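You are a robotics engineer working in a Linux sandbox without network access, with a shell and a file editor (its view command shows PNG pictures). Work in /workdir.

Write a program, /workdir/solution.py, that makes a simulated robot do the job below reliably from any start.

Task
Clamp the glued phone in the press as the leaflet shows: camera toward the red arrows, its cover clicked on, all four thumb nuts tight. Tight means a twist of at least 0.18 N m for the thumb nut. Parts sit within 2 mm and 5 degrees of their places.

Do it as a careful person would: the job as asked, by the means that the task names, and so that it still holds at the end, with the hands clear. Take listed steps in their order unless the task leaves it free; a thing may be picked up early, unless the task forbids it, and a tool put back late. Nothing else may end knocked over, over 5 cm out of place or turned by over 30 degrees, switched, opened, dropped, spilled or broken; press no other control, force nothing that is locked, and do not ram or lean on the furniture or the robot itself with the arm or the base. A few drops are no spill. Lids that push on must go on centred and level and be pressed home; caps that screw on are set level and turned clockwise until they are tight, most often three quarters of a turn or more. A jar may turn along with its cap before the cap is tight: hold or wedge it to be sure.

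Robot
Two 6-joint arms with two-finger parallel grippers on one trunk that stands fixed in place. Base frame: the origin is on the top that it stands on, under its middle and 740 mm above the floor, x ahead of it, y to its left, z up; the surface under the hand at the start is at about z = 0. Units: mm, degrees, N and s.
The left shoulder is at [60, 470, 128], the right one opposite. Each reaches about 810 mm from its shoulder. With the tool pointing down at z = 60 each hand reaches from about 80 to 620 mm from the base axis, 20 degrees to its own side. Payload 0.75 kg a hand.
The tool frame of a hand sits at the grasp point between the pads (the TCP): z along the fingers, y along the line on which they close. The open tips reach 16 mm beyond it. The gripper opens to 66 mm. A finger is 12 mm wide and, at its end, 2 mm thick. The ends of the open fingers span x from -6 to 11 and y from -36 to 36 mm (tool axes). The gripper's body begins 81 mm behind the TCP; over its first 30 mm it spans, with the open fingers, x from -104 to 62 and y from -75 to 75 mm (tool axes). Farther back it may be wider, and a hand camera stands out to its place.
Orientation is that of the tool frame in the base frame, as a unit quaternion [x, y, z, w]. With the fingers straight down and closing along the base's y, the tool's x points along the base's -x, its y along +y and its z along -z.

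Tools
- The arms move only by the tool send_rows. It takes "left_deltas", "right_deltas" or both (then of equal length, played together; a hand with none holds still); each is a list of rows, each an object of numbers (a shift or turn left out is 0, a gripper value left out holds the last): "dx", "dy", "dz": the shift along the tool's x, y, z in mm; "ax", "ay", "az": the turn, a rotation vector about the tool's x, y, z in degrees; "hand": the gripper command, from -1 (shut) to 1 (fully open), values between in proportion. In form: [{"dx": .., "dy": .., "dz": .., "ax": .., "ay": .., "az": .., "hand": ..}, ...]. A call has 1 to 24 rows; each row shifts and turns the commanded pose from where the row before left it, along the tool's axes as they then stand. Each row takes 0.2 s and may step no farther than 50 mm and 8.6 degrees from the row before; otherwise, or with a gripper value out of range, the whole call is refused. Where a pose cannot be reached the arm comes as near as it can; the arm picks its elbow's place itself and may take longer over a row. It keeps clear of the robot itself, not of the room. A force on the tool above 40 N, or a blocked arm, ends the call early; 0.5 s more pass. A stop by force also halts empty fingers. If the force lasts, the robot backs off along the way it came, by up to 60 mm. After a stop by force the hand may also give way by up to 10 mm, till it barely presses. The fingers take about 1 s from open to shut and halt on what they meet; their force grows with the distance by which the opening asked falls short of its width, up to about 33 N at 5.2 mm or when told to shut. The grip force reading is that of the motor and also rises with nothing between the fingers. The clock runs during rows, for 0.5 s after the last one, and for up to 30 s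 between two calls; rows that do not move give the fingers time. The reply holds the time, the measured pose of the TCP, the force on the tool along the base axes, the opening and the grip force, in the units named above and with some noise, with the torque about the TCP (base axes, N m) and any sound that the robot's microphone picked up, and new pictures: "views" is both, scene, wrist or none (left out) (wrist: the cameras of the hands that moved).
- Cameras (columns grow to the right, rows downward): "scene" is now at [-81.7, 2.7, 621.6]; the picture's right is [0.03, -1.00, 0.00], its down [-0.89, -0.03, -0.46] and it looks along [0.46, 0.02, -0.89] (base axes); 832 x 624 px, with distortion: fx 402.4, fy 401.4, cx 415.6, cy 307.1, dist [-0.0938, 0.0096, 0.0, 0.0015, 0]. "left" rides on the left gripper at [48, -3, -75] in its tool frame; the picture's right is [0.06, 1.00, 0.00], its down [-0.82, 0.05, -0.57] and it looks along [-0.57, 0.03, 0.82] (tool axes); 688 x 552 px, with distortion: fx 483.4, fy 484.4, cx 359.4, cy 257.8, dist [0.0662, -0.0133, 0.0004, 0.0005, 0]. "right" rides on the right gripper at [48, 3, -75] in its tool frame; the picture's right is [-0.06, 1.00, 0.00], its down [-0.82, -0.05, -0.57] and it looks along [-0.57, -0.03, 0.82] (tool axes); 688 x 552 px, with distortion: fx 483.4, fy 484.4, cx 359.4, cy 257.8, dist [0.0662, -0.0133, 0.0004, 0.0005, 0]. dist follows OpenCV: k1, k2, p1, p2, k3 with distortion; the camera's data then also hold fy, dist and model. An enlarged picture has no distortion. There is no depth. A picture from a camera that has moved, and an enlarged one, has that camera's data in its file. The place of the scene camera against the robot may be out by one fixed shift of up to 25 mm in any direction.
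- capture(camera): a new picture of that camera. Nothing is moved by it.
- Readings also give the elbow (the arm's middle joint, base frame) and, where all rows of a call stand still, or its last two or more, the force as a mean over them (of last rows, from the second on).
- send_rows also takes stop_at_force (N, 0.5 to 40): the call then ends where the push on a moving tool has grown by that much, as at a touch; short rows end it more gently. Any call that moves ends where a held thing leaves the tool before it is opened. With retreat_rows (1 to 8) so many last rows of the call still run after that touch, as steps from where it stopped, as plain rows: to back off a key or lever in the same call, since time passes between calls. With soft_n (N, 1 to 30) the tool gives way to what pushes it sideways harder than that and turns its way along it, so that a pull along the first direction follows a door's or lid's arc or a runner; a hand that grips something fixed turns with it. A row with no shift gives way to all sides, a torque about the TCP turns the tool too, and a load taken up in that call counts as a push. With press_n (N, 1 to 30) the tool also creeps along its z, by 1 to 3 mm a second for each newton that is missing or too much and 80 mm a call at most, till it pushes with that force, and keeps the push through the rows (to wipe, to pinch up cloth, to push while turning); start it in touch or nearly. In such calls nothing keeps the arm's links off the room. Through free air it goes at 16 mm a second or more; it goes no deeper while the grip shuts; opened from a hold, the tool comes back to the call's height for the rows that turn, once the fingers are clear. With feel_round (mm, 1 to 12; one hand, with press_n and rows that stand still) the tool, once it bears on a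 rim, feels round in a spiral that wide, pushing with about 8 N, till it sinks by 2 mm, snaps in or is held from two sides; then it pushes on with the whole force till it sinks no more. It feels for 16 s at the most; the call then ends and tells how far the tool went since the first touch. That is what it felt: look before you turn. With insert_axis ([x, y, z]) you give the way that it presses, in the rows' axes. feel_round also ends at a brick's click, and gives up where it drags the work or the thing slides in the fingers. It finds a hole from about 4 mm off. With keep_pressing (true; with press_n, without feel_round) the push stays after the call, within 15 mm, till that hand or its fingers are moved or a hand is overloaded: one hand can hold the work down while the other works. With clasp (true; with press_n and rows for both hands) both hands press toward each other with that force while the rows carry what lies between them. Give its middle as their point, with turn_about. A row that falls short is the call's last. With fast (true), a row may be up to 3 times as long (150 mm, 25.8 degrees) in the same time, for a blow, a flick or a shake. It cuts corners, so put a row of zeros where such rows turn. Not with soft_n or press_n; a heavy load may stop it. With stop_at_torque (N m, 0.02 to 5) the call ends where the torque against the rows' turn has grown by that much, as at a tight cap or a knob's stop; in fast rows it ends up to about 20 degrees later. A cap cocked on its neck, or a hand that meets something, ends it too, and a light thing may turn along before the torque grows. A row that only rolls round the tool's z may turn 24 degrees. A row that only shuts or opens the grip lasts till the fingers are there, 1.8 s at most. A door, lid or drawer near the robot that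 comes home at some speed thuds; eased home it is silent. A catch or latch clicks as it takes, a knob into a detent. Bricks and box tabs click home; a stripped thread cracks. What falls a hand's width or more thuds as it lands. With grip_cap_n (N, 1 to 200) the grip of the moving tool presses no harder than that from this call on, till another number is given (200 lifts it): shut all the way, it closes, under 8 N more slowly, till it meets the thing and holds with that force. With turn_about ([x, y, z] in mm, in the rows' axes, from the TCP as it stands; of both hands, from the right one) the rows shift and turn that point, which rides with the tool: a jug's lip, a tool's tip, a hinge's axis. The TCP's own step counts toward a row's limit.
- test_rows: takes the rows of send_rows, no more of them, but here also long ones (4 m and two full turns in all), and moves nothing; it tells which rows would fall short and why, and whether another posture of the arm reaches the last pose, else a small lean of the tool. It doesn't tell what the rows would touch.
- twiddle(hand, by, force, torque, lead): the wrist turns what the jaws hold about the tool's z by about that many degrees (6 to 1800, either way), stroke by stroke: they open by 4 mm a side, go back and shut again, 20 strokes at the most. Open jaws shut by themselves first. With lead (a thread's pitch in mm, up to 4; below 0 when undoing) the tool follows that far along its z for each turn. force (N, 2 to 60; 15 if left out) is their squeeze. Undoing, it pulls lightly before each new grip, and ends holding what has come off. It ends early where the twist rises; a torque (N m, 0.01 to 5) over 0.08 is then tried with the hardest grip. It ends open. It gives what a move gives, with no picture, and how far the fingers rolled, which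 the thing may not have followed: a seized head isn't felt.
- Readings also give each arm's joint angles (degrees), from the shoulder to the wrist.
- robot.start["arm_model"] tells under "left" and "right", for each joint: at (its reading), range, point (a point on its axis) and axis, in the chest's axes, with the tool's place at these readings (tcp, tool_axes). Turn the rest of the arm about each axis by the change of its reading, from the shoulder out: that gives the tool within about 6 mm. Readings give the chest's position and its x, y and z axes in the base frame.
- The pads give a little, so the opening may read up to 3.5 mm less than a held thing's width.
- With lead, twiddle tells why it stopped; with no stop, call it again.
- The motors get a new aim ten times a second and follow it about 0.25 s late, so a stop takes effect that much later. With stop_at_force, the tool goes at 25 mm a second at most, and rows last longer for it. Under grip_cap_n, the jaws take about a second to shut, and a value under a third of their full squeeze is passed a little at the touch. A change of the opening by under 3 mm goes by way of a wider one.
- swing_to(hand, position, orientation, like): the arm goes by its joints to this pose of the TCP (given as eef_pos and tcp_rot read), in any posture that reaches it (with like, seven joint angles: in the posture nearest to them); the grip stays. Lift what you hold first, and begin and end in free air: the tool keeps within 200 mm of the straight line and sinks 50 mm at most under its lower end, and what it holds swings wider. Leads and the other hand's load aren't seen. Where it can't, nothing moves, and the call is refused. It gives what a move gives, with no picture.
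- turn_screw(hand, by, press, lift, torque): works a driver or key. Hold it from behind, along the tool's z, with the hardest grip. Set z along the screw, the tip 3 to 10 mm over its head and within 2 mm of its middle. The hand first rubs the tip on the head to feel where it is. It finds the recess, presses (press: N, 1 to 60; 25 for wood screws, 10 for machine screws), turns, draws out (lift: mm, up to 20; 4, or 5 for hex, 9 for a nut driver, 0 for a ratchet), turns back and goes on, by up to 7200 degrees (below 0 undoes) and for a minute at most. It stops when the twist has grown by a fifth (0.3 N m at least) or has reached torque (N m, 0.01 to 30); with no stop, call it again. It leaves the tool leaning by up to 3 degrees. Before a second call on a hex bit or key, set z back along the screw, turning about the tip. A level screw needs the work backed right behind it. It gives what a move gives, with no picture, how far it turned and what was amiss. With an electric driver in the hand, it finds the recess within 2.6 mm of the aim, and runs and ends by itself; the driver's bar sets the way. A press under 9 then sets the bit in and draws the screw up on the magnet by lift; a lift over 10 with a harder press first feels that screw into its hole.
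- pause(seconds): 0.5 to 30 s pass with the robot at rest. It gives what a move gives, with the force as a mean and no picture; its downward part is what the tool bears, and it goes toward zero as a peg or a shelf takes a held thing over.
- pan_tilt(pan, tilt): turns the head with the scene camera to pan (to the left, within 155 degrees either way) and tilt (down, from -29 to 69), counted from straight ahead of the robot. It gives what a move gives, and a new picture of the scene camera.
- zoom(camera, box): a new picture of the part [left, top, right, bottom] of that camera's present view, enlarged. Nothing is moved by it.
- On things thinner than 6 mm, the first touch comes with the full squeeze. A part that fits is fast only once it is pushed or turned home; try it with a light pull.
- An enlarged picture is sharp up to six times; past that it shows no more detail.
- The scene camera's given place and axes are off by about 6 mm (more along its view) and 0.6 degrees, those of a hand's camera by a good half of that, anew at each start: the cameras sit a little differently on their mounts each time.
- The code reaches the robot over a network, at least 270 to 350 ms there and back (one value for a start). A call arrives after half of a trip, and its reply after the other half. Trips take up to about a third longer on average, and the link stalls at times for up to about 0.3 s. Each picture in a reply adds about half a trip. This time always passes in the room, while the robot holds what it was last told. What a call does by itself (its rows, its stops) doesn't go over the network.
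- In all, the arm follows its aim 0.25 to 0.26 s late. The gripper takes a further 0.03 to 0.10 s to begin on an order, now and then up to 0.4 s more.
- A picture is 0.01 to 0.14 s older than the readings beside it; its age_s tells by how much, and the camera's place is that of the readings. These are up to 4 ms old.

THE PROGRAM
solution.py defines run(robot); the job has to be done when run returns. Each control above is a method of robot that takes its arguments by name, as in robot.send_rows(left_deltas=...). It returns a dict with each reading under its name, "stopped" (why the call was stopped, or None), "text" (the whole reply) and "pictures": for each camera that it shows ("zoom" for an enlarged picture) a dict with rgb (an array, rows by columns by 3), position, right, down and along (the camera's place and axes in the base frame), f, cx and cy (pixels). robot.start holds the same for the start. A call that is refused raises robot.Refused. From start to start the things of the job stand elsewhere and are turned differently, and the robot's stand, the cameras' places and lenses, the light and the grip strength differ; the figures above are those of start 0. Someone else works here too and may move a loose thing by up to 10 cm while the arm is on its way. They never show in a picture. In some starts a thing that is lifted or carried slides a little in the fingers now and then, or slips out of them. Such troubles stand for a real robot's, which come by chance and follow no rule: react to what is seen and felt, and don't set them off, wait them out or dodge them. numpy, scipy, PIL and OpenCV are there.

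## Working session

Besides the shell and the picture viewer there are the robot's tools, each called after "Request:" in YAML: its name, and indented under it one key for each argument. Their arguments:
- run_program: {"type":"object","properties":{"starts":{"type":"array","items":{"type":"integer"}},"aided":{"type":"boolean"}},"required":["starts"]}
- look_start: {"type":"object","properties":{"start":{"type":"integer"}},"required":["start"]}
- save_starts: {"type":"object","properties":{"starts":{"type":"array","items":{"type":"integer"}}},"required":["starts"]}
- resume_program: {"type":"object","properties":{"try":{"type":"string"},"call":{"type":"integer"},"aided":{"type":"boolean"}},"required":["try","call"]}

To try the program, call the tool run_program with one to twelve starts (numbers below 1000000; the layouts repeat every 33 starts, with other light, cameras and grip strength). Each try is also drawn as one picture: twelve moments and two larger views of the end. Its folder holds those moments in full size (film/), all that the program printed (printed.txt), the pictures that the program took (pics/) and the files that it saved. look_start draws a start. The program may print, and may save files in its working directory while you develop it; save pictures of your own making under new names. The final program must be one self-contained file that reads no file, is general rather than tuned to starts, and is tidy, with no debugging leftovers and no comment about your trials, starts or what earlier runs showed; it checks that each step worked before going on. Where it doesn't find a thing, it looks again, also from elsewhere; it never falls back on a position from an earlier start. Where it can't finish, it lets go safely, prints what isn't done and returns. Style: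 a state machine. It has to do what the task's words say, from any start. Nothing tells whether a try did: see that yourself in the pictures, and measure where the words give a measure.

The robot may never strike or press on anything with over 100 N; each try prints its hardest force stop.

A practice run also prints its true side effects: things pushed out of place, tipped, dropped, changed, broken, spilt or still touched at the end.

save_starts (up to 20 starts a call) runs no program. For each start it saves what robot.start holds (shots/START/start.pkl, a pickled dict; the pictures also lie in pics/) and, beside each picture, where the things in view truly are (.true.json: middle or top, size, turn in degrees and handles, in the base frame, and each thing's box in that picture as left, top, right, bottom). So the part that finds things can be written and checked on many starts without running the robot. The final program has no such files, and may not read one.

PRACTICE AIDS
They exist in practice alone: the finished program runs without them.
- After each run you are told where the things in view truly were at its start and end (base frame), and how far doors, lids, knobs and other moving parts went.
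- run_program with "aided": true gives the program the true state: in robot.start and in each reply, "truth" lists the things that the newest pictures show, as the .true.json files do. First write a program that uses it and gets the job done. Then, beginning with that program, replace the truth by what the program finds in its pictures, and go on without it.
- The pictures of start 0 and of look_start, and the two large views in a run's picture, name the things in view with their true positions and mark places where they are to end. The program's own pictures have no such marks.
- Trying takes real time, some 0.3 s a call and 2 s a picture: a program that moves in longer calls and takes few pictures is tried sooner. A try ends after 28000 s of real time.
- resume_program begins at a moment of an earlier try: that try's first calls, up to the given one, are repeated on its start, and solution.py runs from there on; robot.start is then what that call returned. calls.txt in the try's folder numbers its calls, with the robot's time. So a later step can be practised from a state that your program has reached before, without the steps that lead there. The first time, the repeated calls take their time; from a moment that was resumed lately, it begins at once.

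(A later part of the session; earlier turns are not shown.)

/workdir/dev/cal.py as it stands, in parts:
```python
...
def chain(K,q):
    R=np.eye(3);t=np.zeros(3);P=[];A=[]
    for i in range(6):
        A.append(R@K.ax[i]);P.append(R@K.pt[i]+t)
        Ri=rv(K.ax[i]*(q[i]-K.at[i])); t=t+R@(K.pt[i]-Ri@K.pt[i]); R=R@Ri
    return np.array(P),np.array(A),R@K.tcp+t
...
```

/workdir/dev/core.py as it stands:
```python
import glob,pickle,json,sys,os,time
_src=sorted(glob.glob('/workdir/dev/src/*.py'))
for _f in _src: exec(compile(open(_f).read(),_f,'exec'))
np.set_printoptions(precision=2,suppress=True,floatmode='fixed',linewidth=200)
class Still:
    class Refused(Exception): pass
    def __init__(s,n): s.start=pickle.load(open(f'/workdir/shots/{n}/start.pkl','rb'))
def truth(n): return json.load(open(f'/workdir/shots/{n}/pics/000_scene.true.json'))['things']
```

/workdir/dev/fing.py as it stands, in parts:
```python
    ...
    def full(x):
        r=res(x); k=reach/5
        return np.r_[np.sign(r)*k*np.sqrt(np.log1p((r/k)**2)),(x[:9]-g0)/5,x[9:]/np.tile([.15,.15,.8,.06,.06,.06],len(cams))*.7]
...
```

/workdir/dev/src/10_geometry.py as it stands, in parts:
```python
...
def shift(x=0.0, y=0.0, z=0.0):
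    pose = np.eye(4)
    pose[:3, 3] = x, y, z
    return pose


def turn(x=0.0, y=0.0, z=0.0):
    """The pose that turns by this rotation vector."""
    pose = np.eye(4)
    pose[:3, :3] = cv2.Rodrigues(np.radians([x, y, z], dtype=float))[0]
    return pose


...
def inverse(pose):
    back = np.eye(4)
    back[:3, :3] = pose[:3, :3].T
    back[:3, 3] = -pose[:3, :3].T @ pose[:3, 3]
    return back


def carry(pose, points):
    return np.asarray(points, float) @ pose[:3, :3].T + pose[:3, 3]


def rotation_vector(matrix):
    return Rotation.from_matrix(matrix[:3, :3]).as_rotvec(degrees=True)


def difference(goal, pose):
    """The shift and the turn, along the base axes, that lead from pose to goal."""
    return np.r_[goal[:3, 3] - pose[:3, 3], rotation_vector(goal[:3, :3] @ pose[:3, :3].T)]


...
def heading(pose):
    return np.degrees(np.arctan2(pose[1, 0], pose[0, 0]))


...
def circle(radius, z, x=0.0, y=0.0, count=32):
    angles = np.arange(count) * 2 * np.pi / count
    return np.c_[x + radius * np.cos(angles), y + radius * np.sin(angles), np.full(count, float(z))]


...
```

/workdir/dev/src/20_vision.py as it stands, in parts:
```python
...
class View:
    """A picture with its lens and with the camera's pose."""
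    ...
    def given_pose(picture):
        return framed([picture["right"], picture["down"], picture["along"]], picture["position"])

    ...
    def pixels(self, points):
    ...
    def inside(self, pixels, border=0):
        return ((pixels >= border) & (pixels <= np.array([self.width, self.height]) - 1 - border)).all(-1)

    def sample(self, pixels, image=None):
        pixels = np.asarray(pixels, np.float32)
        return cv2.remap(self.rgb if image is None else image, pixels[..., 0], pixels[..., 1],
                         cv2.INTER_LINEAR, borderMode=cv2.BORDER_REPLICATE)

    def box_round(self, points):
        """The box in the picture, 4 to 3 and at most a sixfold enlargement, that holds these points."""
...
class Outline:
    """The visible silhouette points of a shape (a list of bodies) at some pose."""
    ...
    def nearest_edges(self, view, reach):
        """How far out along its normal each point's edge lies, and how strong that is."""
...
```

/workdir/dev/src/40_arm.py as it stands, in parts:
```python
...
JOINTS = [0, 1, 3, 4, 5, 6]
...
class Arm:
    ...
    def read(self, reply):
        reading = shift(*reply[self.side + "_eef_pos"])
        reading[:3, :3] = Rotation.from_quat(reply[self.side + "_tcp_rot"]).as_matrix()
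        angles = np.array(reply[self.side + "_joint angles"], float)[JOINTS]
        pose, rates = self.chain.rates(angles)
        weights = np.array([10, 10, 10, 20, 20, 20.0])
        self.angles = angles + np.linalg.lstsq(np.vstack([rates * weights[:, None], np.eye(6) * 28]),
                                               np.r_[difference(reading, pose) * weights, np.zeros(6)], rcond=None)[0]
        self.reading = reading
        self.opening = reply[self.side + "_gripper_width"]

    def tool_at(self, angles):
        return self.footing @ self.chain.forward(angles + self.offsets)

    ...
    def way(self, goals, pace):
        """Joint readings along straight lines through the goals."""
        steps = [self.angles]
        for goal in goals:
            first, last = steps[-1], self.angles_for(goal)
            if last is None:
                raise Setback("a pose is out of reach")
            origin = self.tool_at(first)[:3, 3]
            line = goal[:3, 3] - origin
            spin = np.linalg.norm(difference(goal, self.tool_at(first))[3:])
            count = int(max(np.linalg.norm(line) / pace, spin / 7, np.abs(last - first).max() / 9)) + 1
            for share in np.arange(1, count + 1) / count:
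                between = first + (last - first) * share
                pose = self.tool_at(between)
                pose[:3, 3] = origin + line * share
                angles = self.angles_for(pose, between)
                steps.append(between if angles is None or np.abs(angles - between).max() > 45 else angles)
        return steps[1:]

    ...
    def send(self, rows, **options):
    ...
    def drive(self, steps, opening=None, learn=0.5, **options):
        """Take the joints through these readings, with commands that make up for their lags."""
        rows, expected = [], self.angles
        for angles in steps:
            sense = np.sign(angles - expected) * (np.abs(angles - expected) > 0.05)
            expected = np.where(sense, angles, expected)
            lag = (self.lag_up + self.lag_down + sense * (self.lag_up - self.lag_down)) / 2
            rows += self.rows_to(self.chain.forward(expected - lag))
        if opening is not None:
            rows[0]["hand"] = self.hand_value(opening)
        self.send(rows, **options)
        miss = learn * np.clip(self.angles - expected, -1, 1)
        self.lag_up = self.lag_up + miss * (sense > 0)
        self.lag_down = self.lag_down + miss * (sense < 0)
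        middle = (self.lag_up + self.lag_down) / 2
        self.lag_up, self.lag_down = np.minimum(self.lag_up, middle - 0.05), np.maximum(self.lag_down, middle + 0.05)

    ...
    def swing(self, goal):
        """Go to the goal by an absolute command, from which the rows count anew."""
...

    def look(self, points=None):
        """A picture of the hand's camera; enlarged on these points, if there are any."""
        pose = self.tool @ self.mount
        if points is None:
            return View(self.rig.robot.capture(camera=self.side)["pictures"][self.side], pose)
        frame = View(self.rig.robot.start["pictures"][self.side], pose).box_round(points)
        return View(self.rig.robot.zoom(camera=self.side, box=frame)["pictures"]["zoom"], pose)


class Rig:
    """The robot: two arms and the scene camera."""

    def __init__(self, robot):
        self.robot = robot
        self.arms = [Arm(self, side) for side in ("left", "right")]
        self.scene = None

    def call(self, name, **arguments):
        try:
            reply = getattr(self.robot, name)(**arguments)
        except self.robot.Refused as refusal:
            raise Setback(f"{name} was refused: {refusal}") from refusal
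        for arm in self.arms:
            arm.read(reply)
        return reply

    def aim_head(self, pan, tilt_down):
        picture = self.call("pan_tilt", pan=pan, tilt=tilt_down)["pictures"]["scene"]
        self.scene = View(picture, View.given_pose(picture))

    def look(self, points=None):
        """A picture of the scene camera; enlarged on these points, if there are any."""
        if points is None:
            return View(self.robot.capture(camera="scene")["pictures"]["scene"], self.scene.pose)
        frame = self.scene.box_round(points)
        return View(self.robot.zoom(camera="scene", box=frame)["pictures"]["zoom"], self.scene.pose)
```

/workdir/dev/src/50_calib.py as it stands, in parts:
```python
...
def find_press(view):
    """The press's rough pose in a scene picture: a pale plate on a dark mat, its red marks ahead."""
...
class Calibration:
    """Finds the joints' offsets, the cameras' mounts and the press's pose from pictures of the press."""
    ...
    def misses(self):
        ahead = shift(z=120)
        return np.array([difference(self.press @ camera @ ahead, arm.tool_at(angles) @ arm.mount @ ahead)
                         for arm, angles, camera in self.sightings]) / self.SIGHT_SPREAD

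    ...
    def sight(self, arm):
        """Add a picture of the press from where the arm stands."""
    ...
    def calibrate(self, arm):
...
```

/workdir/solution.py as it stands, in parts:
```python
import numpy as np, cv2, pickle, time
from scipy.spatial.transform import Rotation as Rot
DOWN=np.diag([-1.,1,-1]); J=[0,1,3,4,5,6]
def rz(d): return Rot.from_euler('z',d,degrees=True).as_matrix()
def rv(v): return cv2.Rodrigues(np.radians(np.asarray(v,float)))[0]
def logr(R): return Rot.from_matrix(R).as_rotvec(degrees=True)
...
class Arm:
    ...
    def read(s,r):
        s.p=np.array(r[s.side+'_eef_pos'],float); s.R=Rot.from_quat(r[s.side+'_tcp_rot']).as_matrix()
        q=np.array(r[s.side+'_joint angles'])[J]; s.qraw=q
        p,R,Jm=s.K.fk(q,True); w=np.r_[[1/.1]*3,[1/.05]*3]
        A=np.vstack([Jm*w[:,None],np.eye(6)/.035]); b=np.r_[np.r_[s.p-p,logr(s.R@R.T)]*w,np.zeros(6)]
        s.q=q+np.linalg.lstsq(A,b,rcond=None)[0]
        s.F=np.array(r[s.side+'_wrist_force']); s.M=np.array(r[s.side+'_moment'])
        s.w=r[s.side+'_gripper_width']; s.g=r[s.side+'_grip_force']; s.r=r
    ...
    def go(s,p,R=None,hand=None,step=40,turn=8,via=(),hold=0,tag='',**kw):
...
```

```bash
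cd /workdir
cat > dev/wrap.py <<'EOF'


# ======== dev only ========
import pickle, os, sys, time, traceback, builtins
np.set_printoptions(precision=2, suppress=True, floatmode='fixed', linewidth=200)
class Dev:
    n = 0; t = 0.0; out = None; rec = None; truth = None; k = 0; dir = '.'
def log(*a):
    builtins.print(f'[{Dev.n} {Dev.t:.0f}s]', *a, file=Dev.out or sys.stdout, flush=True)
class Recorder:
    def __init__(s, robot):
        s._r = robot; s.start = robot.start; s.Refused = robot.Refused
        s._keep('start', {}, robot.start)
    def _keep(s, name, kw, r):
        if Dev.rec is None: return
        q = dict(r) if isinstance(r, dict) else r
        if isinstance(r, dict) and r.get('pictures'):
            q['pictures'] = {c: {k: v for k, v in p.items() if k != 'rgb'} for c, p in r['pictures'].items()}
        pickle.dump((Dev.n, name, kw, q), Dev.rec); Dev.rec.flush()
    def __getattr__(s, name):
        f = getattr(s._r, name)
        def call(**kw):
            try: r = f(**kw)
            except s.Refused as e:
                log('REFUSED', name, e); s._keep(name, kw, 'refused: ' + str(e)); raise
            Dev.n += 1; Dev.t = r.get('time_s', Dev.t)
            if r.get('truth'): Dev.truth = r['truth']
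            if r.get('stopped'): log('STOPPED', name, r['stopped'])
            for line in r.get('text', '').split('\n'):
                if any(w in line for w in ('sound', 'heard', 'click', 'thud', 'crack')): log('SOUND', line)
            s._keep(name, kw, r)
            return r
        return call
def overlay(view, shape, pose, blockers=(), guess=None, label=''):
    im = np.ascontiguousarray(view.rgb[..., ::-1]).astype(np.uint8)
    o = Outline(view, shape, pose, blockers)
    if guess is not None:
        for u in Outline(view, shape, guess, blockers, 12).pixels: cv2.circle(im, tuple(int(x * 16) for x in u), 12, (255, 128, 0), -1, cv2.LINE_AA, 4)
    if len(o.pixels):
        d, g = o.nearest_edges(view, 3)
        for u, a, b in zip(o.pixels, d, g):
            cv2.circle(im, tuple(int(x * 16) for x in u), 14, (0, 255, 0) if abs(a) < 1.2 and b > 8 else (255, 0, 255), -1, cv2.LINE_AA, 4)
    cv2.putText(im, label, (4, 16), 0, .55, (0, 255, 255), 1, cv2.LINE_AA)
    return im
_fit = fit
def fit(view, shape, guess, spread, blockers=(), *a, **k):
    pose, share = _fit(view, shape, guess, spread, blockers, *a, **k)
    if Dev.dir:
        Dev.k += 1; who = sys._getframe(1).f_code.co_name
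        os.makedirs(Dev.dir + '/dbg', exist_ok=True)
        cv2.imwrite(f'{Dev.dir}/dbg/{Dev.n:04d}_{Dev.k}_{who}.jpg', overlay(view, shape, pose, blockers, guess, f'{Dev.n} {who} {share:.2f} d={difference(pose, guess)}'), [1, 80])
    return pose, share
_run = run
def run(robot):
    Dev.out = open('log.txt', 'w'); Dev.rec = open('calls.pkl', 'wb')
    t = time.process_time()
    try: _run(Recorder(robot))
    except Exception:
        log(traceback.format_exc()); builtins.print(traceback.format_exc()[-600:])
    log('cpu', round(time.process_time() - t))
EOF
cat > dev/build.py <<'EOF'
#!/usr/bin/env python3
# build.py final | dev | <experiment.py>
import glob,sys,os
what=sys.argv[1]
text='\n\n'.join(open(f).read() for f in sorted(glob.glob('/workdir/dev/src/*.py'))).replace('Rotation\n\n\n#','Rotation\n\n#')
if what not in('final','dev'): text+='\n\n'+open(what).read()
if what!='final':
    text+=open('/workdir/dev/wrap.py').read()
    if os.path.exists('/workdir/dev/hooks.py'): text+=open('/workdir/dev/hooks.py').read()
compile(text,'solution.py','exec')
open('/workdir/solution.py','w').write(text); print(len(text.split('\n')),'lines')
EOF
cat >> dev/core.py <<'EOF'
def calls(run):
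    """recorded calls of a run: list of (n,name,kw,reply) with pictures loaded lazily through pic()"""
    f=open(f'{run}/calls.pkl','rb'); out=[]
    try:
        while True: out.append(pickle.load(f))
    except Exception: return out
def pic(run,entry):
    n,name,kw,r=entry; out={}
    for c,p in r.get('pictures',{}).items():
        g=glob.glob(f'{run}/pics/{n:03d}_{c}*.png') or glob.glob(f'{run}/pics/{n:03d}_*.png')
        out[c]=dict(p,rgb=cv2.imread(g[0])[...,::-1])
    return out
def montage(ims,cols,w,path):
    ims=[cv2.imread(i) if isinstance(i,str) else i for i in ims]; h=int(w*.76)
    ims=[cv2.resize(i,(w,h),interpolation=cv2.INTER_AREA) for i in ims]
    while len(ims)%cols: ims.append(ims[0]*0)
    cv2.imwrite(path,np.vstack([np.hstack(ims[i:i+cols]) for i in range(0,len(ims),cols)]),[1,88])
EOF
cat > dev/x1.py <<'EOF'
def park(arm): arm.go(shift(320,arm.sign*310,230)@DOWN)
def setup(robot):
    rig=Rig(robot)
    for a in rig.arms:
        a.go(shift(320,a.sign*300,230)@DOWN); a.swing(shift(320,a.sign*310,230)@DOWN)
    rig.aim_head(0,62)
    P=find_press(rig.scene)
    P,sh=fit(rig.scene,PRESS,P,[10,10,10,1,1,5],search=8,slack=6)
    z=rig.look(carry(P,box(-90,90,-75,75,0,50)))
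    seen,sh=fit(z,PRESS,P,[10,10,10,1,1,2],slack=3)
    log('scene press',seen[:3,3],rotation_vector(seen),sh)
    eye=z.pose[:3,3]; p=seen[:3,3]; p=(p+eye+(p-eye)*(eye[2]-16)/(eye[2]-p[2]))/2
    cal=Calibration(rig,shift(p[0],p[1],16)@turn(z=heading(seen)))
    for a in rig.arms:
        cal.calibrate(a); park(a)
    log('press',cal.press[:3,3],heading(cal.press),len(cal.sightings),'rms',np.sqrt((cal.misses()**2).mean(0))*cal.SIGHT_SPREAD)
    for own in cal.values[3:].reshape(2,-1): log(own)
    rig.scene.pose=cal.press@inverse(seen)@rig.scene.pose
    log('scene moved',difference(rig.scene.pose,z.pose))
    return rig,cal
def run(robot):
    rig,cal=setup(robot)
    pickle.dump(dict(scene=rig.scene.pose,press=cal.press,values=cal.values),open('cal.pkl','wb'))
    rig.look()
    px=rig.scene.pixels(box(30,560,-400,420,0,20)); lo,hi=px.min(0),px.max(0); log(lo,hi)
    lo=np.maximum(lo,0); hi=np.minimum(hi,[831,623])
    w,h=166,124
    for y in np.linspace(lo[1],hi[1]-h,int((hi[1]-lo[1])/(h-20))+1):
        for x in np.linspace(lo[0],hi[0]-w,int((hi[0]-lo[0])/(w-24))+1):
            robot.zoom(camera='scene',box=[int(x),int(y),int(x)+w,int(y)+h])
EOF
python3 dev/build.py dev/x1.py
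```

```text
800 lines
```

Request:
run_program:
  starts: [0,5,6,10]

```text
start 0: the program ran to its end; ended at 107 s after 57 calls; force stops 0; side effects: none; picture: runs/009_start0/film.png
truly, at the start (base frame, mm): green press pad middle [263.0, 117.0, 17.0], turned -90.0 degrees; glued phone middle [407.0, 117.0, 18.0], turned -90.0 degrees; orange press pad middle [490.0, 254.0, 10.0], turned 84.0 degrees; press bar middle [389.0, -211.0, 11.0], turned -90.0 degrees; press bar middle [445.0, -211.0, 11.0], turned -90.0 degrees; stop sleeve middle [183.0, -212.0, 12.0], turned 98.0 degrees; buffer ring middle [478.0, -296.0, 10.0], turned -71.0 degrees; stop sleeve middle [430.0, -58.0, 18.0], turned 70.0 degrees; buffer ring middle [450.0, -113.0, 10.0], turned -58.0 degrees; stop sleeve middle [61.0, -196.0, 12.0], turned -11.0 degrees; buffer ring middle [335.0, -284.0, 10.0], turned -169.0 degrees; stop sleeve middle [182.0, -137.0, 12.0], turned -5.0 degrees; buffer ring middle [125.0, -138.0, 4.0], turned 147.0 degrees; white phone cover middle [263.0, 220.0, 15.0], turned -90.0 degrees; thumb nut middle [107.0, 5.0, 7.0], turned -178.0 degrees; thumb nut middle [172.0, -7.0, 7.0], turned 22.0 degrees
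truly, at the end (base frame, mm): green press pad middle [263.0, 117.0, 17.0], turned -90.0 degrees; glued phone middle [407.0, 117.0, 18.0], turned -90.0 degrees; orange press pad middle [490.0, 254.0, 10.0], turned 84.0 degrees; press bar middle [389.0, -211.0, 11.0], turned -90.0 degrees; press bar middle [445.0, -211.0, 11.0], turned -90.0 degrees; stop sleeve middle [183.0, -212.0, 12.0], turned 98.0 degrees; buffer ring middle [478.0, -296.0, 10.0], turned -71.0 degrees; stop sleeve middle [430.0, -58.0, 18.0], turned 70.0 degrees; buffer ring middle [450.0, -113.0, 10.0], turned -58.0 degrees; stop sleeve middle [61.0, -196.0, 12.0], turned -11.0 degrees; buffer ring middle [335.0, -284.0, 10.0], turned -169.0 degrees; stop sleeve middle [182.0, -137.0, 12.0], turned -5.0 degrees; buffer ring middle [125.0, -138.0, 4.0], turned 147.0 degrees; white phone cover middle [263.0, 220.0, 15.0], turned -90.0 degrees; thumb nut middle [107.0, 5.0, 7.0], turned -178.0 degrees; thumb nut middle [172.0, -7.0, 7.0], turned 22.0 degrees

start 5: the program ran to its end; ended at 107 s after 60 calls; force stops 0; side effects: none; picture: runs/009_start5/film.png
truly, at the start (base frame, mm): green press pad middle [263.0, 167.0, 17.0], turned -90.0 degrees; glued phone middle [407.0, 167.0, 18.0], turned -90.0 degrees; orange press pad middle [383.0, 290.0, 11.0], turned 2.0 degrees; press bar middle [389.0, -161.0, 11.0], turned -90.0 degrees; press bar middle [445.0, -161.0, 11.0], turned -90.0 degrees; stop sleeve middle [182.0, -99.0, 12.0], turned -135.0 degrees; buffer ring middle [130.0, -155.0, 4.0], turned -36.0 degrees; stop sleeve middle [211.0, -342.0, 12.0], turned -129.0 degrees; buffer ring middle [459.0, 22.0, 10.0], turned -174.0 degrees; stop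 sleeve middle [172.0, -154.0, 7.0], turned -90.0 degrees; buffer ring middle [86.0, -86.0, 4.0], turned -150.0 degrees; stop sleeve middle [192.0, 8.0, 18.0], turned 176.0 degrees; buffer ring middle [427.0, -43.0, 10.0], turned 16.0 degrees; white phone cover middle [263.0, 270.0, 15.0], turned -90.0 degrees; thumb nut middle [66.0, -203.0, 7.0], turned 58.0 degrees; thumb nut middle [135.0, -57.0, 7.0], turned -28.0 degrees
truly, at the end (base frame, mm): green press pad middle [263.0, 167.0, 17.0], turned -90.0 degrees; glued phone middle [407.0, 167.0, 18.0], turned -90.0 degrees; orange press pad middle [383.0, 290.0, 11.0], turned 2.0 degrees; press bar middle [389.0, -161.0, 11.0], turned -90.0 degrees; press bar middle [445.0, -161.0, 11.0], turned -90.0 degrees; stop sleeve middle [182.0, -99.0, 12.0], turned -135.0 degrees; buffer ring middle [130.0, -155.0, 4.0], turned -36.0 degrees; stop sleeve middle [211.0, -342.0, 12.0], turned -129.0 degrees; buffer ring middle [459.0, 22.0, 10.0], turned -174.0 degrees; stop sleeve middle [172.0, -154.0, 7.0], turned -90.0 degrees; buffer ring middle [86.0, -86.0, 4.0], turned -150.0 degrees; stop sleeve middle [192.0, 8.0, 18.0], turned 176.0 degrees; buffer ring middle [427.0, -43.0, 10.0], turned 16.0 degrees; white phone cover middle [263.0, 270.0, 15.0], turned -90.0 degrees; thumb nut middle [66.0, -203.0, 7.0], turned 58.0 degrees; thumb nut middle [135.0, -57.0, 7.0], turned -28.0 degrees

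start 6: the program ran to its end; ended at 110 s after 60 calls; force stops 0; side effects: none; picture: runs/009_start6/film.png
truly, at the start (base frame, mm): green press pad middle [263.0, 217.0, 17.0], turned -90.0 degrees; glued phone middle [407.0, 217.0, 18.0], turned -90.0 degrees; orange press pad middle [433.0, 360.0, 11.0], turned -83.0 degrees; press bar middle [389.0, -111.0, 11.0], turned -90.0 degrees; press bar middle [445.0, -111.0, 11.0], turned -90.0 degrees; stop sleeve middle [157.0, -116.0, 12.0], turned 4.0 degrees; buffer ring middle [426.0, 32.0, 10.0], turned 41.0 degrees; stop sleeve middle [303.0, -116.0, 18.0], turned 109.0 degrees; buffer ring middle [177.0, -58.0, 4.0], turned -134.0 degrees; stop sleeve middle [464.0, 59.0, 18.0], turned -21.0 degrees; buffer ring middle [117.0, -80.0, 4.0], turned 81.0 degrees; stop sleeve middle [53.0, -215.0, 12.0], turned 175.0 degrees; buffer ring middle [380.0, -201.0, 10.0], turned 123.0 degrees; white phone cover middle [263.0, 320.0, 15.0], turned -90.0 degrees; thumb nut middle [112.0, 157.0, 7.0], turned -127.0 degrees; thumb nut middle [71.0, -99.0, 7.0], turned -26.0 degrees
truly, at the end (base frame, mm): green press pad middle [263.0, 217.0, 17.0], turned -90.0 degrees; glued phone middle [407.0, 217.0, 18.0], turned -90.0 degrees; orange press pad middle [433.0, 360.0, 11.0], turned -83.0 degrees; press bar middle [389.0, -111.0, 11.0], turned -90.0 degrees; press bar middle [445.0, -111.0, 11.0], turned -90.0 degrees; stop sleeve middle [157.0, -116.0, 12.0], turned 4.0 degrees; buffer ring middle [426.0, 32.0, 10.0], turned 41.0 degrees; stop sleeve middle [303.0, -116.0, 18.0], turned 109.0 degrees; buffer ring middle [177.0, -58.0, 4.0], turned -134.0 degrees; stop sleeve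 middle [464.0, 59.0, 18.0], turned -21.0 degrees; buffer ring middle [117.0, -80.0, 4.0], turned 81.0 degrees; stop sleeve middle [53.0, -215.0, 12.0], turned 175.0 degrees; buffer ring middle [380.0, -201.0, 10.0], turned 123.0 degrees; white phone cover middle [263.0, 320.0, 15.0], turned -90.0 degrees; thumb nut middle [112.0, 157.0, 7.0], turned -127.0 degrees; thumb nut middle [71.0, -99.0, 7.0], turned -26.0 degrees

start 10: the program ran to its end; ended at 109 s after 60 calls; force stops 0; side effects: none; picture: runs/009_start10/film.png
truly, at the start (base frame, mm): green press pad middle [263.0, 167.0, 17.0], turned -90.0 degrees; glued phone middle [407.0, 167.0, 18.0], turned -90.0 degrees; orange press pad middle [428.0, 332.0, 10.0], turned -92.0 degrees; press bar middle [389.0, -161.0, 11.0], turned -90.0 degrees; press bar middle [445.0, -161.0, 11.0], turned -90.0 degrees; stop sleeve middle [352.0, -153.0, 18.0], turned 91.0 degrees; buffer ring middle [257.0, -124.0, 10.0], turned 38.0 degrees; stop sleeve middle [144.0, 159.0, 12.0], turned -8.0 degrees; buffer ring middle [80.0, -2.0, 4.0], turned -145.0 degrees; stop sleeve middle [313.0, -200.0, 18.0], turned 106.0 degrees; buffer ring middle [161.0, 72.0, 4.0], turned 163.0 degrees; stop sleeve middle [172.0, -84.0, 12.0], turned -8.0 degrees; buffer ring middle [446.0, -250.0, 10.0], turned 35.0 degrees; white phone cover middle [263.0, 270.0, 15.0], turned -90.0 degrees; thumb nut middle [402.0, -247.0, 13.0], turned 88.0 degrees; thumb nut middle [188.0, -274.0, 10.0], turned 67.0 degrees
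truly, at the end (base frame, mm): green press pad middle [263.0, 167.0, 17.0], turned -90.0 degrees; glued phone middle [407.0, 167.0, 18.0], turned -90.0 degrees; orange press pad middle [428.0, 332.0, 10.0], turned -92.0 degrees; press bar middle [389.0, -161.0, 11.0], turned -90.0 degrees; press bar middle [445.0, -161.0, 11.0], turned -90.0 degrees; stop sleeve middle [352.0, -153.0, 18.0], turned 91.0 degrees; buffer ring middle [257.0, -124.0, 10.0], turned 38.0 degrees; stop sleeve middle [144.0, 159.0, 12.0], turned -8.0 degrees; buffer ring middle [80.0, -2.0, 4.0], turned -145.0 degrees; stop sleeve middle [313.0, -200.0, 18.0], turned 106.0 degrees; buffer ring middle [161.0, 72.0, 4.0], turned 163.0 degrees; stop sleeve middle [172.0, -84.0, 12.0], turned -8.0 degrees; buffer ring middle [446.0, -250.0, 10.0], turned 35.0 degrees; white phone cover middle [263.0, 270.0, 15.0], turned -90.0 degrees; thumb nut middle [402.0, -247.0, 13.0], turned 88.0 degrees; thumb nut middle [188.0, -274.0, 10.0], turned 67.0 degrees
```

```bash
cd /workdir; cat runs/009_*/log.txt; ls runs/009_start0/pics | grep png | tr '\n' ' '; ls runs/009_start0/dbg | tr '\n' ' '
```

```text
[6 7s] scene press [306.57 -29.65  16.00] [ 0.29 -0.15 -0.67] 0.8011049723756906
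[44 100s] press [310.94 -29.18  16.00] -0.9315848637707113 18 rms [0.31 0.44 0.55 0.20 0.23 0.17]
[44 100s] [ 1.09  0.04  0.11 -0.97 -2.36  0.96  1.35  3.01 -2.29  0.27 -0.02 -0.05 -0.03 -0.92  0.98]
[44 100s] [-0.44  0.25  0.10 -1.45  1.99  2.10  0.03  0.18 -2.41 -0.06 -0.25  0.03  0.01  0.91 -0.01]
[44 100s] scene moved [ 6.18  5.33  0.90 -0.29  0.16 -0.27]
[45 100s] [142.52 176.63] [679.44 433.71]
[57 100s] cpu 25
[6 8s] scene press [291.15  24.65  26.48] [ 0.33  0.35 -0.37] 0.8014705882352942
[44 100s] press [304.63  24.82  16.00] -0.2230567949541547 18 rms [0.35 0.55 0.42 0.16 0.15 0.12]
[44 100s] [ 0.27 -0.05 -0.17  0.02  1.18 -0.47 -3.14 -0.35  0.67  0.17 -0.10  0.01 -0.03  0.42 -0.70]
[44 100s] [-0.35 -0.47  0.48  0.93  0.93 -0.45  0.70 -1.47 -3.15  0.23  0.12  0.01 -0.02 -0.42  0.63]
[44 100s] scene moved [  9.88   2.65 -12.66  -0.33  -0.35   0.15]
[45 100s] [117.55 167.09] [700.30 446.14]
[60 100s] cpu 24
[6 7s] scene press [326.15  29.23  19.55] [-0.02 -0.54  0.11] 0.7981651376146789
[44 98s] press [311.99  28.80  16.00] 0.2751435724641609 18 rms [0.38 0.46 0.52 0.13 0.21 0.15]
[44 98s] [ 0.07  0.20 -0.10 -1.85  0.65 -3.23  0.22 -0.47 -4.38 -0.08  0.12  0.05  0.04  0.06 -0.89]
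[44 98s] [ 0.09  0.09 -0.55  1.18 -0.96  2.90  0.88 -0.06 -0.08 -0.44  0.13  0.04  0.02 -0.05 -0.08]
[44 98s] scene moved [-8.34 -1.77  0.28  0.02  0.54  0.16]
[45 98s] [ 93.22 140.80] [725.39 443.37]
[60 98s] cpu 23
[6 7s] scene press [316.81  78.73  19.34] [-0.13 -0.08  0.24] 0.841897233201581
[44 101s] press [304.87  73.22  16.00] 0.2166652599472783 18 rms [0.23 0.41 0.33 0.19 0.17 0.11]
[44 101s] [-2.56 -0.39  0.14  7.28  1.61 -1.22  3.24 -0.99  3.81 -0.17 -0.33  0.03  0.05  2.18 -0.44]
[44 101s] [ 0.51 -0.10  0.30 -0.63  0.55 -0.72  2.77 -1.68  3.58 -0.17  0.16  0.01  0.01 -2.13 -0.55]
[44 101s] scene moved [-11.17  -6.68  -2.99   0.13   0.08  -0.03]
[45 101s] [107.49 151.69] [706.35 436.29]
[60 101s] cpu 26
000_left.png 000_right.png 000_scene.png 006_scene.png 007_zoom.png 010_left.png 012_left.png 015_left.png 017_left.png 020_left.png 022_left.png 025_left.png 027_left.png 030_left.png 034_right.png 036_right.png 039_right.png 041_right.png 044_right.png 046_right.png 049_right.png 051_right.png 054_right.png 057_scene.png 058_zoom.png 059_zoom.png 060_zoom.png 061_zoom.png 062_zoom.png 063_zoom.png 064_zoom.png 065_zoom.png 066_zoom.png 067_zoom.png 069_zoom.png 070_zoom.png 0005_1_setup.jpg 0006_2_setup.jpg 0008_3_sight.jpg 0008_4_sight.jpg 0010_5_sight.jpg 0010_6_sight.jpg 0012_7_sight.jpg 0012_8_sight.jpg 0014_10_sight.jpg 0014_9_sight.jpg 0016_11_sight.jpg 0016_12_sight.jpg 0018_13_sight.jpg 0018_14_sight.jpg 0020_15_sight.jpg 0020_16_sight.jpg 0022_17_sight.jpg 0022_18_sight.jpg 0024_19_sight.jpg 0024_20_sight.jpg 0027_21_sight.jpg 0027_22_sight.jpg 0029_23_sight.jpg 0029_24_sight.jpg 0031_25_sight.jpg 0031_26_sight.jpg 0033_27_sight.jpg 0033_28_sight.jpg 0035_29_sight.jpg 0035_30_sight.jpg 0037_31_sight.jpg 0037_32_sight.jpg 0039_33_sight.jpg 0039_34_sight.jpg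 0041_35_sight.jpg 0041_36_sight.jpg 0043_37_sight.jpg 0043_38_sight.jpg 
```

```bash
cd /workdir
python3 - <<'EOF'
s=open('dev/core.py').read()
i=s.index('def calls(run)'); j=s.index('def montage')
s=s[:i]+'''def calls(run):
    """recorded calls of a run: list of (n,name,kw,reply); pictures get 'file'"""
    f=open(f'{run}/calls.pkl','rb'); out=[]
    try:
        while True: out.append(pickle.load(f))
    except Exception: pass
    files=sorted(glob.glob(f'{run}/pics/*.png'),key=lambda p:int(os.path.basename(p).split('_')[0]))
    for n,name,kw,r in out:
        if isinstance(r,dict):
            for c,p in r.get('pictures',{}).items():
                g=next((x for x in files if x.endswith(f'_{c}.png')),None); p['file']=g
                if g: files.remove(g)
    return out
def load(r):
    return dict(r,pictures={c:dict(p,rgb=cv2.imread(p['file'])[...,::-1]) for c,p in r.get('pictures',{}).items()})
class End(BaseException): pass
class Replay:
    class Refused(Exception): pass
    def __init__(s,run,stop=10**9): s.C=calls(run); s.start=load(s.C[0][3]); s.i=1; s.stop=stop
    def __getattr__(s,name):
        def call(**kw):
            if s.i>=len(s.C) or s.C[s.i][0]>s.stop: raise End()
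            n,nm,k,r=s.C[s.i]; s.i+=1; s.n=n
            if nm!=name: print('replay differs at',n,nm,name); raise End()
            if isinstance(r,str): raise s.Refused(r)
            return load(r)
        return call
'''+s[j:]
open('dev/core.py','w').write(s)
EOF
cat > tmp/t2.py <<'EOF'
exec(open('/workdir/dev/core.py').read())
run='runs/009_start0'; rp=Replay(run); rig=Rig(rp)
for n,name,kw,r in rp.C[1:45]:
    if 'left_eef_pos' in r:
        for a in rig.arms: a.read(r)
    elif name=='capture':
        a=rig.arms[kw['camera']=='right']; p=r['pictures'][a.side]
        print(n,a.side,difference(View.given_pose(p),a.reading@a.given_mount),p['age_s'])
EOF
python3 tmp/t2.py; python3 -c "
exec(open('/workdir/dev/core.py').read())
montage(sorted(glob.glob('runs/009_start0/dbg/*sight.jpg'),key=lambda p:int(p.split('_')[-2]))[1::2][:9],3,620,'tmp/a.jpg')"
```

```text
8 left [ 0.46 -1.20 -0.17 -0.04 -0.02 -0.04] 0.029
10 left [ 0.78 -0.80 -0.26  0.28 -0.28 -0.30] 0.029
12 left [-0.18 -1.37 -0.28 -0.20  0.20 -0.10] 0.039
14 left [-0.32 -1.37 -0.00 -0.01 -0.12 -0.15] 0.019
16 left [ 0.26 -0.63 -0.45  0.15  0.17  0.15] 0.039
18 left [-0.39 -0.00 -1.32 -0.08  0.00  0.25] 0.041
20 left [-0.36 -0.38 -0.67  0.07 -0.43  0.12] 0.046
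22 left [-0.79 -0.03 -0.40 -0.15 -0.01  0.15] 0.039
24 left [ 0.16  0.32 -0.05 -0.08 -0.13 -0.08] 0.03
27 right [-1.38  0.64  0.01  0.08 -0.04  0.22] 0.043
29 right [-0.45 -0.01 -0.38  0.19  0.23 -0.22] 0.024
31 right [-0.24 -0.40  0.07  0.15 -0.25  0.02] 0.035
33 right [ 1.12 -0.99  0.15  0.34  0.00 -0.28] 0.043
35 right [-0.87  0.28  0.01  0.09  0.00  0.04] 0.032
37 right [-0.95 -0.93 -0.98 -0.19 -0.07  0.64] 0.05
39 right [-1.31 -0.53 -0.17  0.29  0.10  0.04] 0.024
41 right [-1.41 -1.33 -0.92 -0.06 -0.12  0.29] 0.036
43 right [-1.76 -0.69  0.34  0.03  0.08  0.06] 0.036
```

View /workdir/tmp/a.jpg

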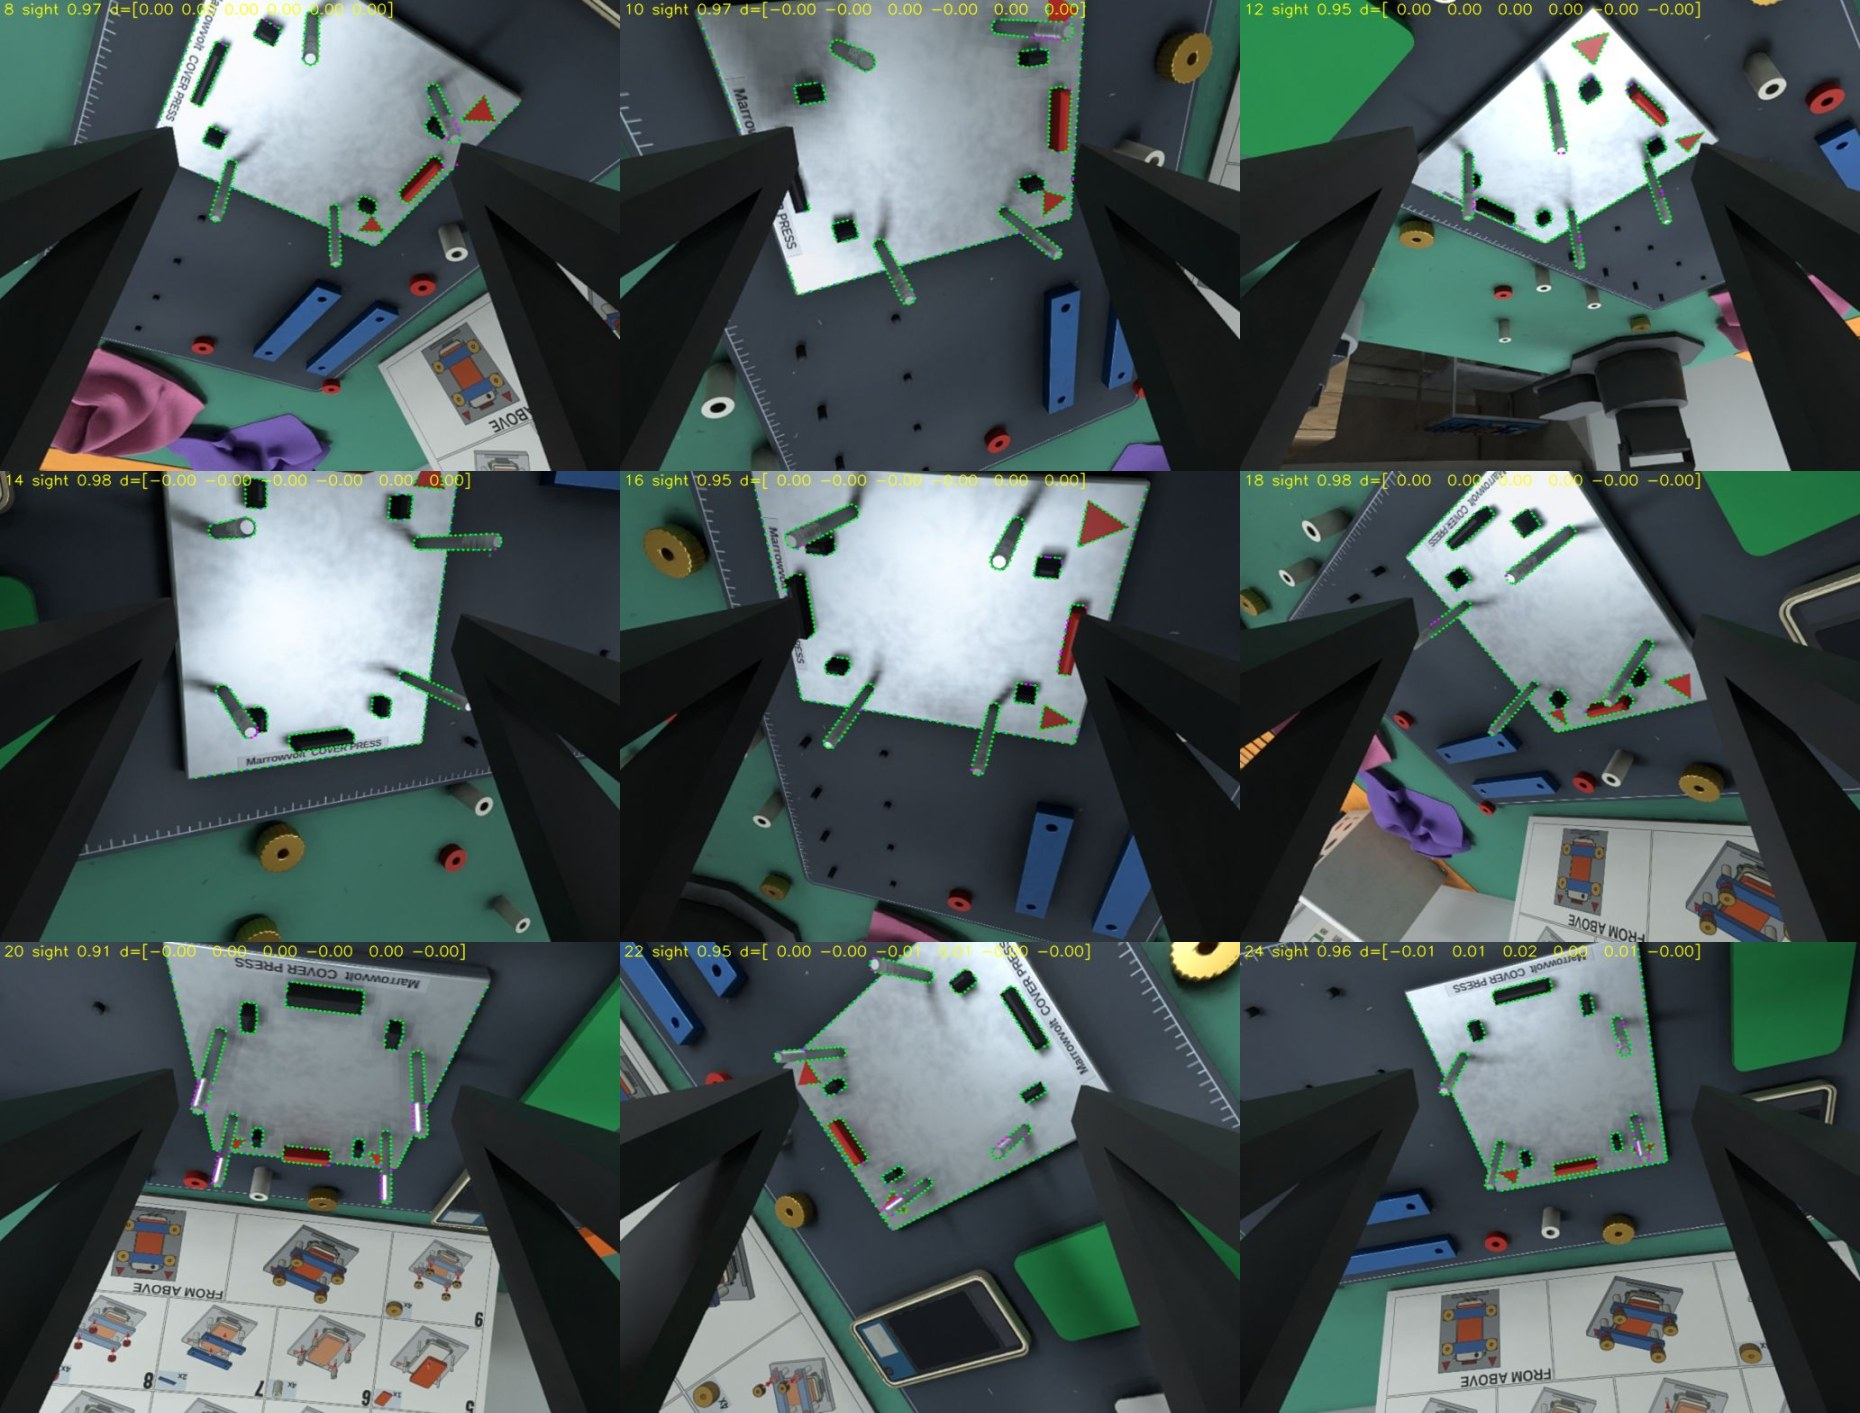

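```bash
cd /workdir
python3 - <<'EOF'
s=open('dev/src/40_arm.py').read()
i=s.index('    def look(self, points=None):\n        """A picture of the hand'); j=s.index('class Rig')
s=s[:i]+'''    def look(self, points=None):
        """A picture of the hand's camera; enlarged on these points, if there are any."""
        if points is None:
            picture = self.rig.robot.capture(camera=self.side)["pictures"][self.side]
        else:
            frame = View(self.rig.robot.start["pictures"][self.side], self.tool @ self.mount).box_round(points)
            picture = self.rig.robot.zoom(camera=self.side, box=frame)["pictures"]["zoom"]
        self.fuse(self.angles, View.given_pose(picture) @ inverse(self.given_mount), 8)
        return View(picture, self.tool @ self.mount)


'''+s[j:]
i=s.index('        angles = np.array(reply[self.side + "_joint angles"]'); j=s.index('    def tool_at')
s=s[:i]+'''        self.fuse(np.array(reply[self.side + "_joint angles"], float)[JOINTS], reading, 28)
        self.opening = reply[self.side + "_gripper_width"]

    def fuse(self, angles, reading, trust):
        """Sharpen rough joint readings with the reading of the tool's pose."""
        pose, rates = self.chain.rates(angles)
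        weights = np.array([10, 10, 10, 20, 20, 20.0])
        matrix = np.vstack([rates * weights[:, None], np.eye(6) * trust])
        misses = np.r_[difference(reading, pose) * weights, np.zeros(6)]
        self.angles, self.reading = angles + np.linalg.lstsq(matrix, misses, rcond=None)[0], reading

'''+s[j:]
s=s.replace('''            count = int(max(np.linalg.norm(line) / pace, spin / 7, np.abs(last - first).max() / 9)) + 1
            for share in np.arange(1, count + 1) / count:
''','''            count = int(max(np.linalg.norm(line) / pace, spin / 6.2, np.abs(last - first).max() / 8)) + 1
            for share in np.interp(np.arange(1, count + 2) / (count + 1), [0, 0.1, 0.75, 1], [0, 0.07, 0.88, 1]):
''')
s=s.replace("        self.send(rows, **options)\n        miss","        self.send(rows + [{\"dx\": 0.0}], **options)\n        miss")
open('dev/src/40_arm.py','w').write(s)
EOF
cat >> dev/core.py <<'EOF'
def tiles(run):
    c=pickle.load(open(f'{run}/cal.pkl','rb')); C=calls(run); k=max(i for i,e in enumerate(C) if e[1]=='capture' and e[2]['camera']=='scene')
    return c,View(load(C[k][3])['pictures']['scene'],c['scene']),[View(load(e[3])['pictures']['zoom'],c['scene']) for e in C[k+1:] if e[1]=='zoom' and e[2]['camera']=='scene']
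def ortho(views,x0,x1,y0,y1,z,res):
    g=np.dstack([*np.meshgrid(np.arange(x1,x0,-res),np.arange(y1,y0,-res),indexing='ij')]); g=np.dstack([g,np.full(g.shape[:2],z)])
    im=np.zeros(g.shape,np.float32)
    for v in views:
        u=v.pixels(g); m=v.inside(u,2); im[m]=v.sample(u)[m]
    return np.ascontiguousarray(im[...,::-1]).astype(np.uint8)
EOF
cat > tmp/t3.py <<'EOF'
exec(open('/workdir/dev/core.py').read())
c,s,T=tiles('runs/009_start5'); 
im=ortho([s]+T,0,620,-420,420,6,.5)
for x in range(0,620,100): cv2.putText(im,str(x),(2,int((620-x)*2)),0,.5,(0,255,255)); cv2.line(im,(0,int((620-x)*2)),(40,int((620-x)*2)),(0,255,255))
for y in range(-400,420,100): cv2.putText(im,str(y),(int((420-y)*2),12),0,.5,(0,255,255)); cv2.line(im,(int((420-y)*2),0),(int((420-y)*2),40),(0,255,255))
cv2.imwrite('tmp/a.jpg',im,[1,90])
EOF
python3 tmp/t3.py
```

```text
(no output)
```

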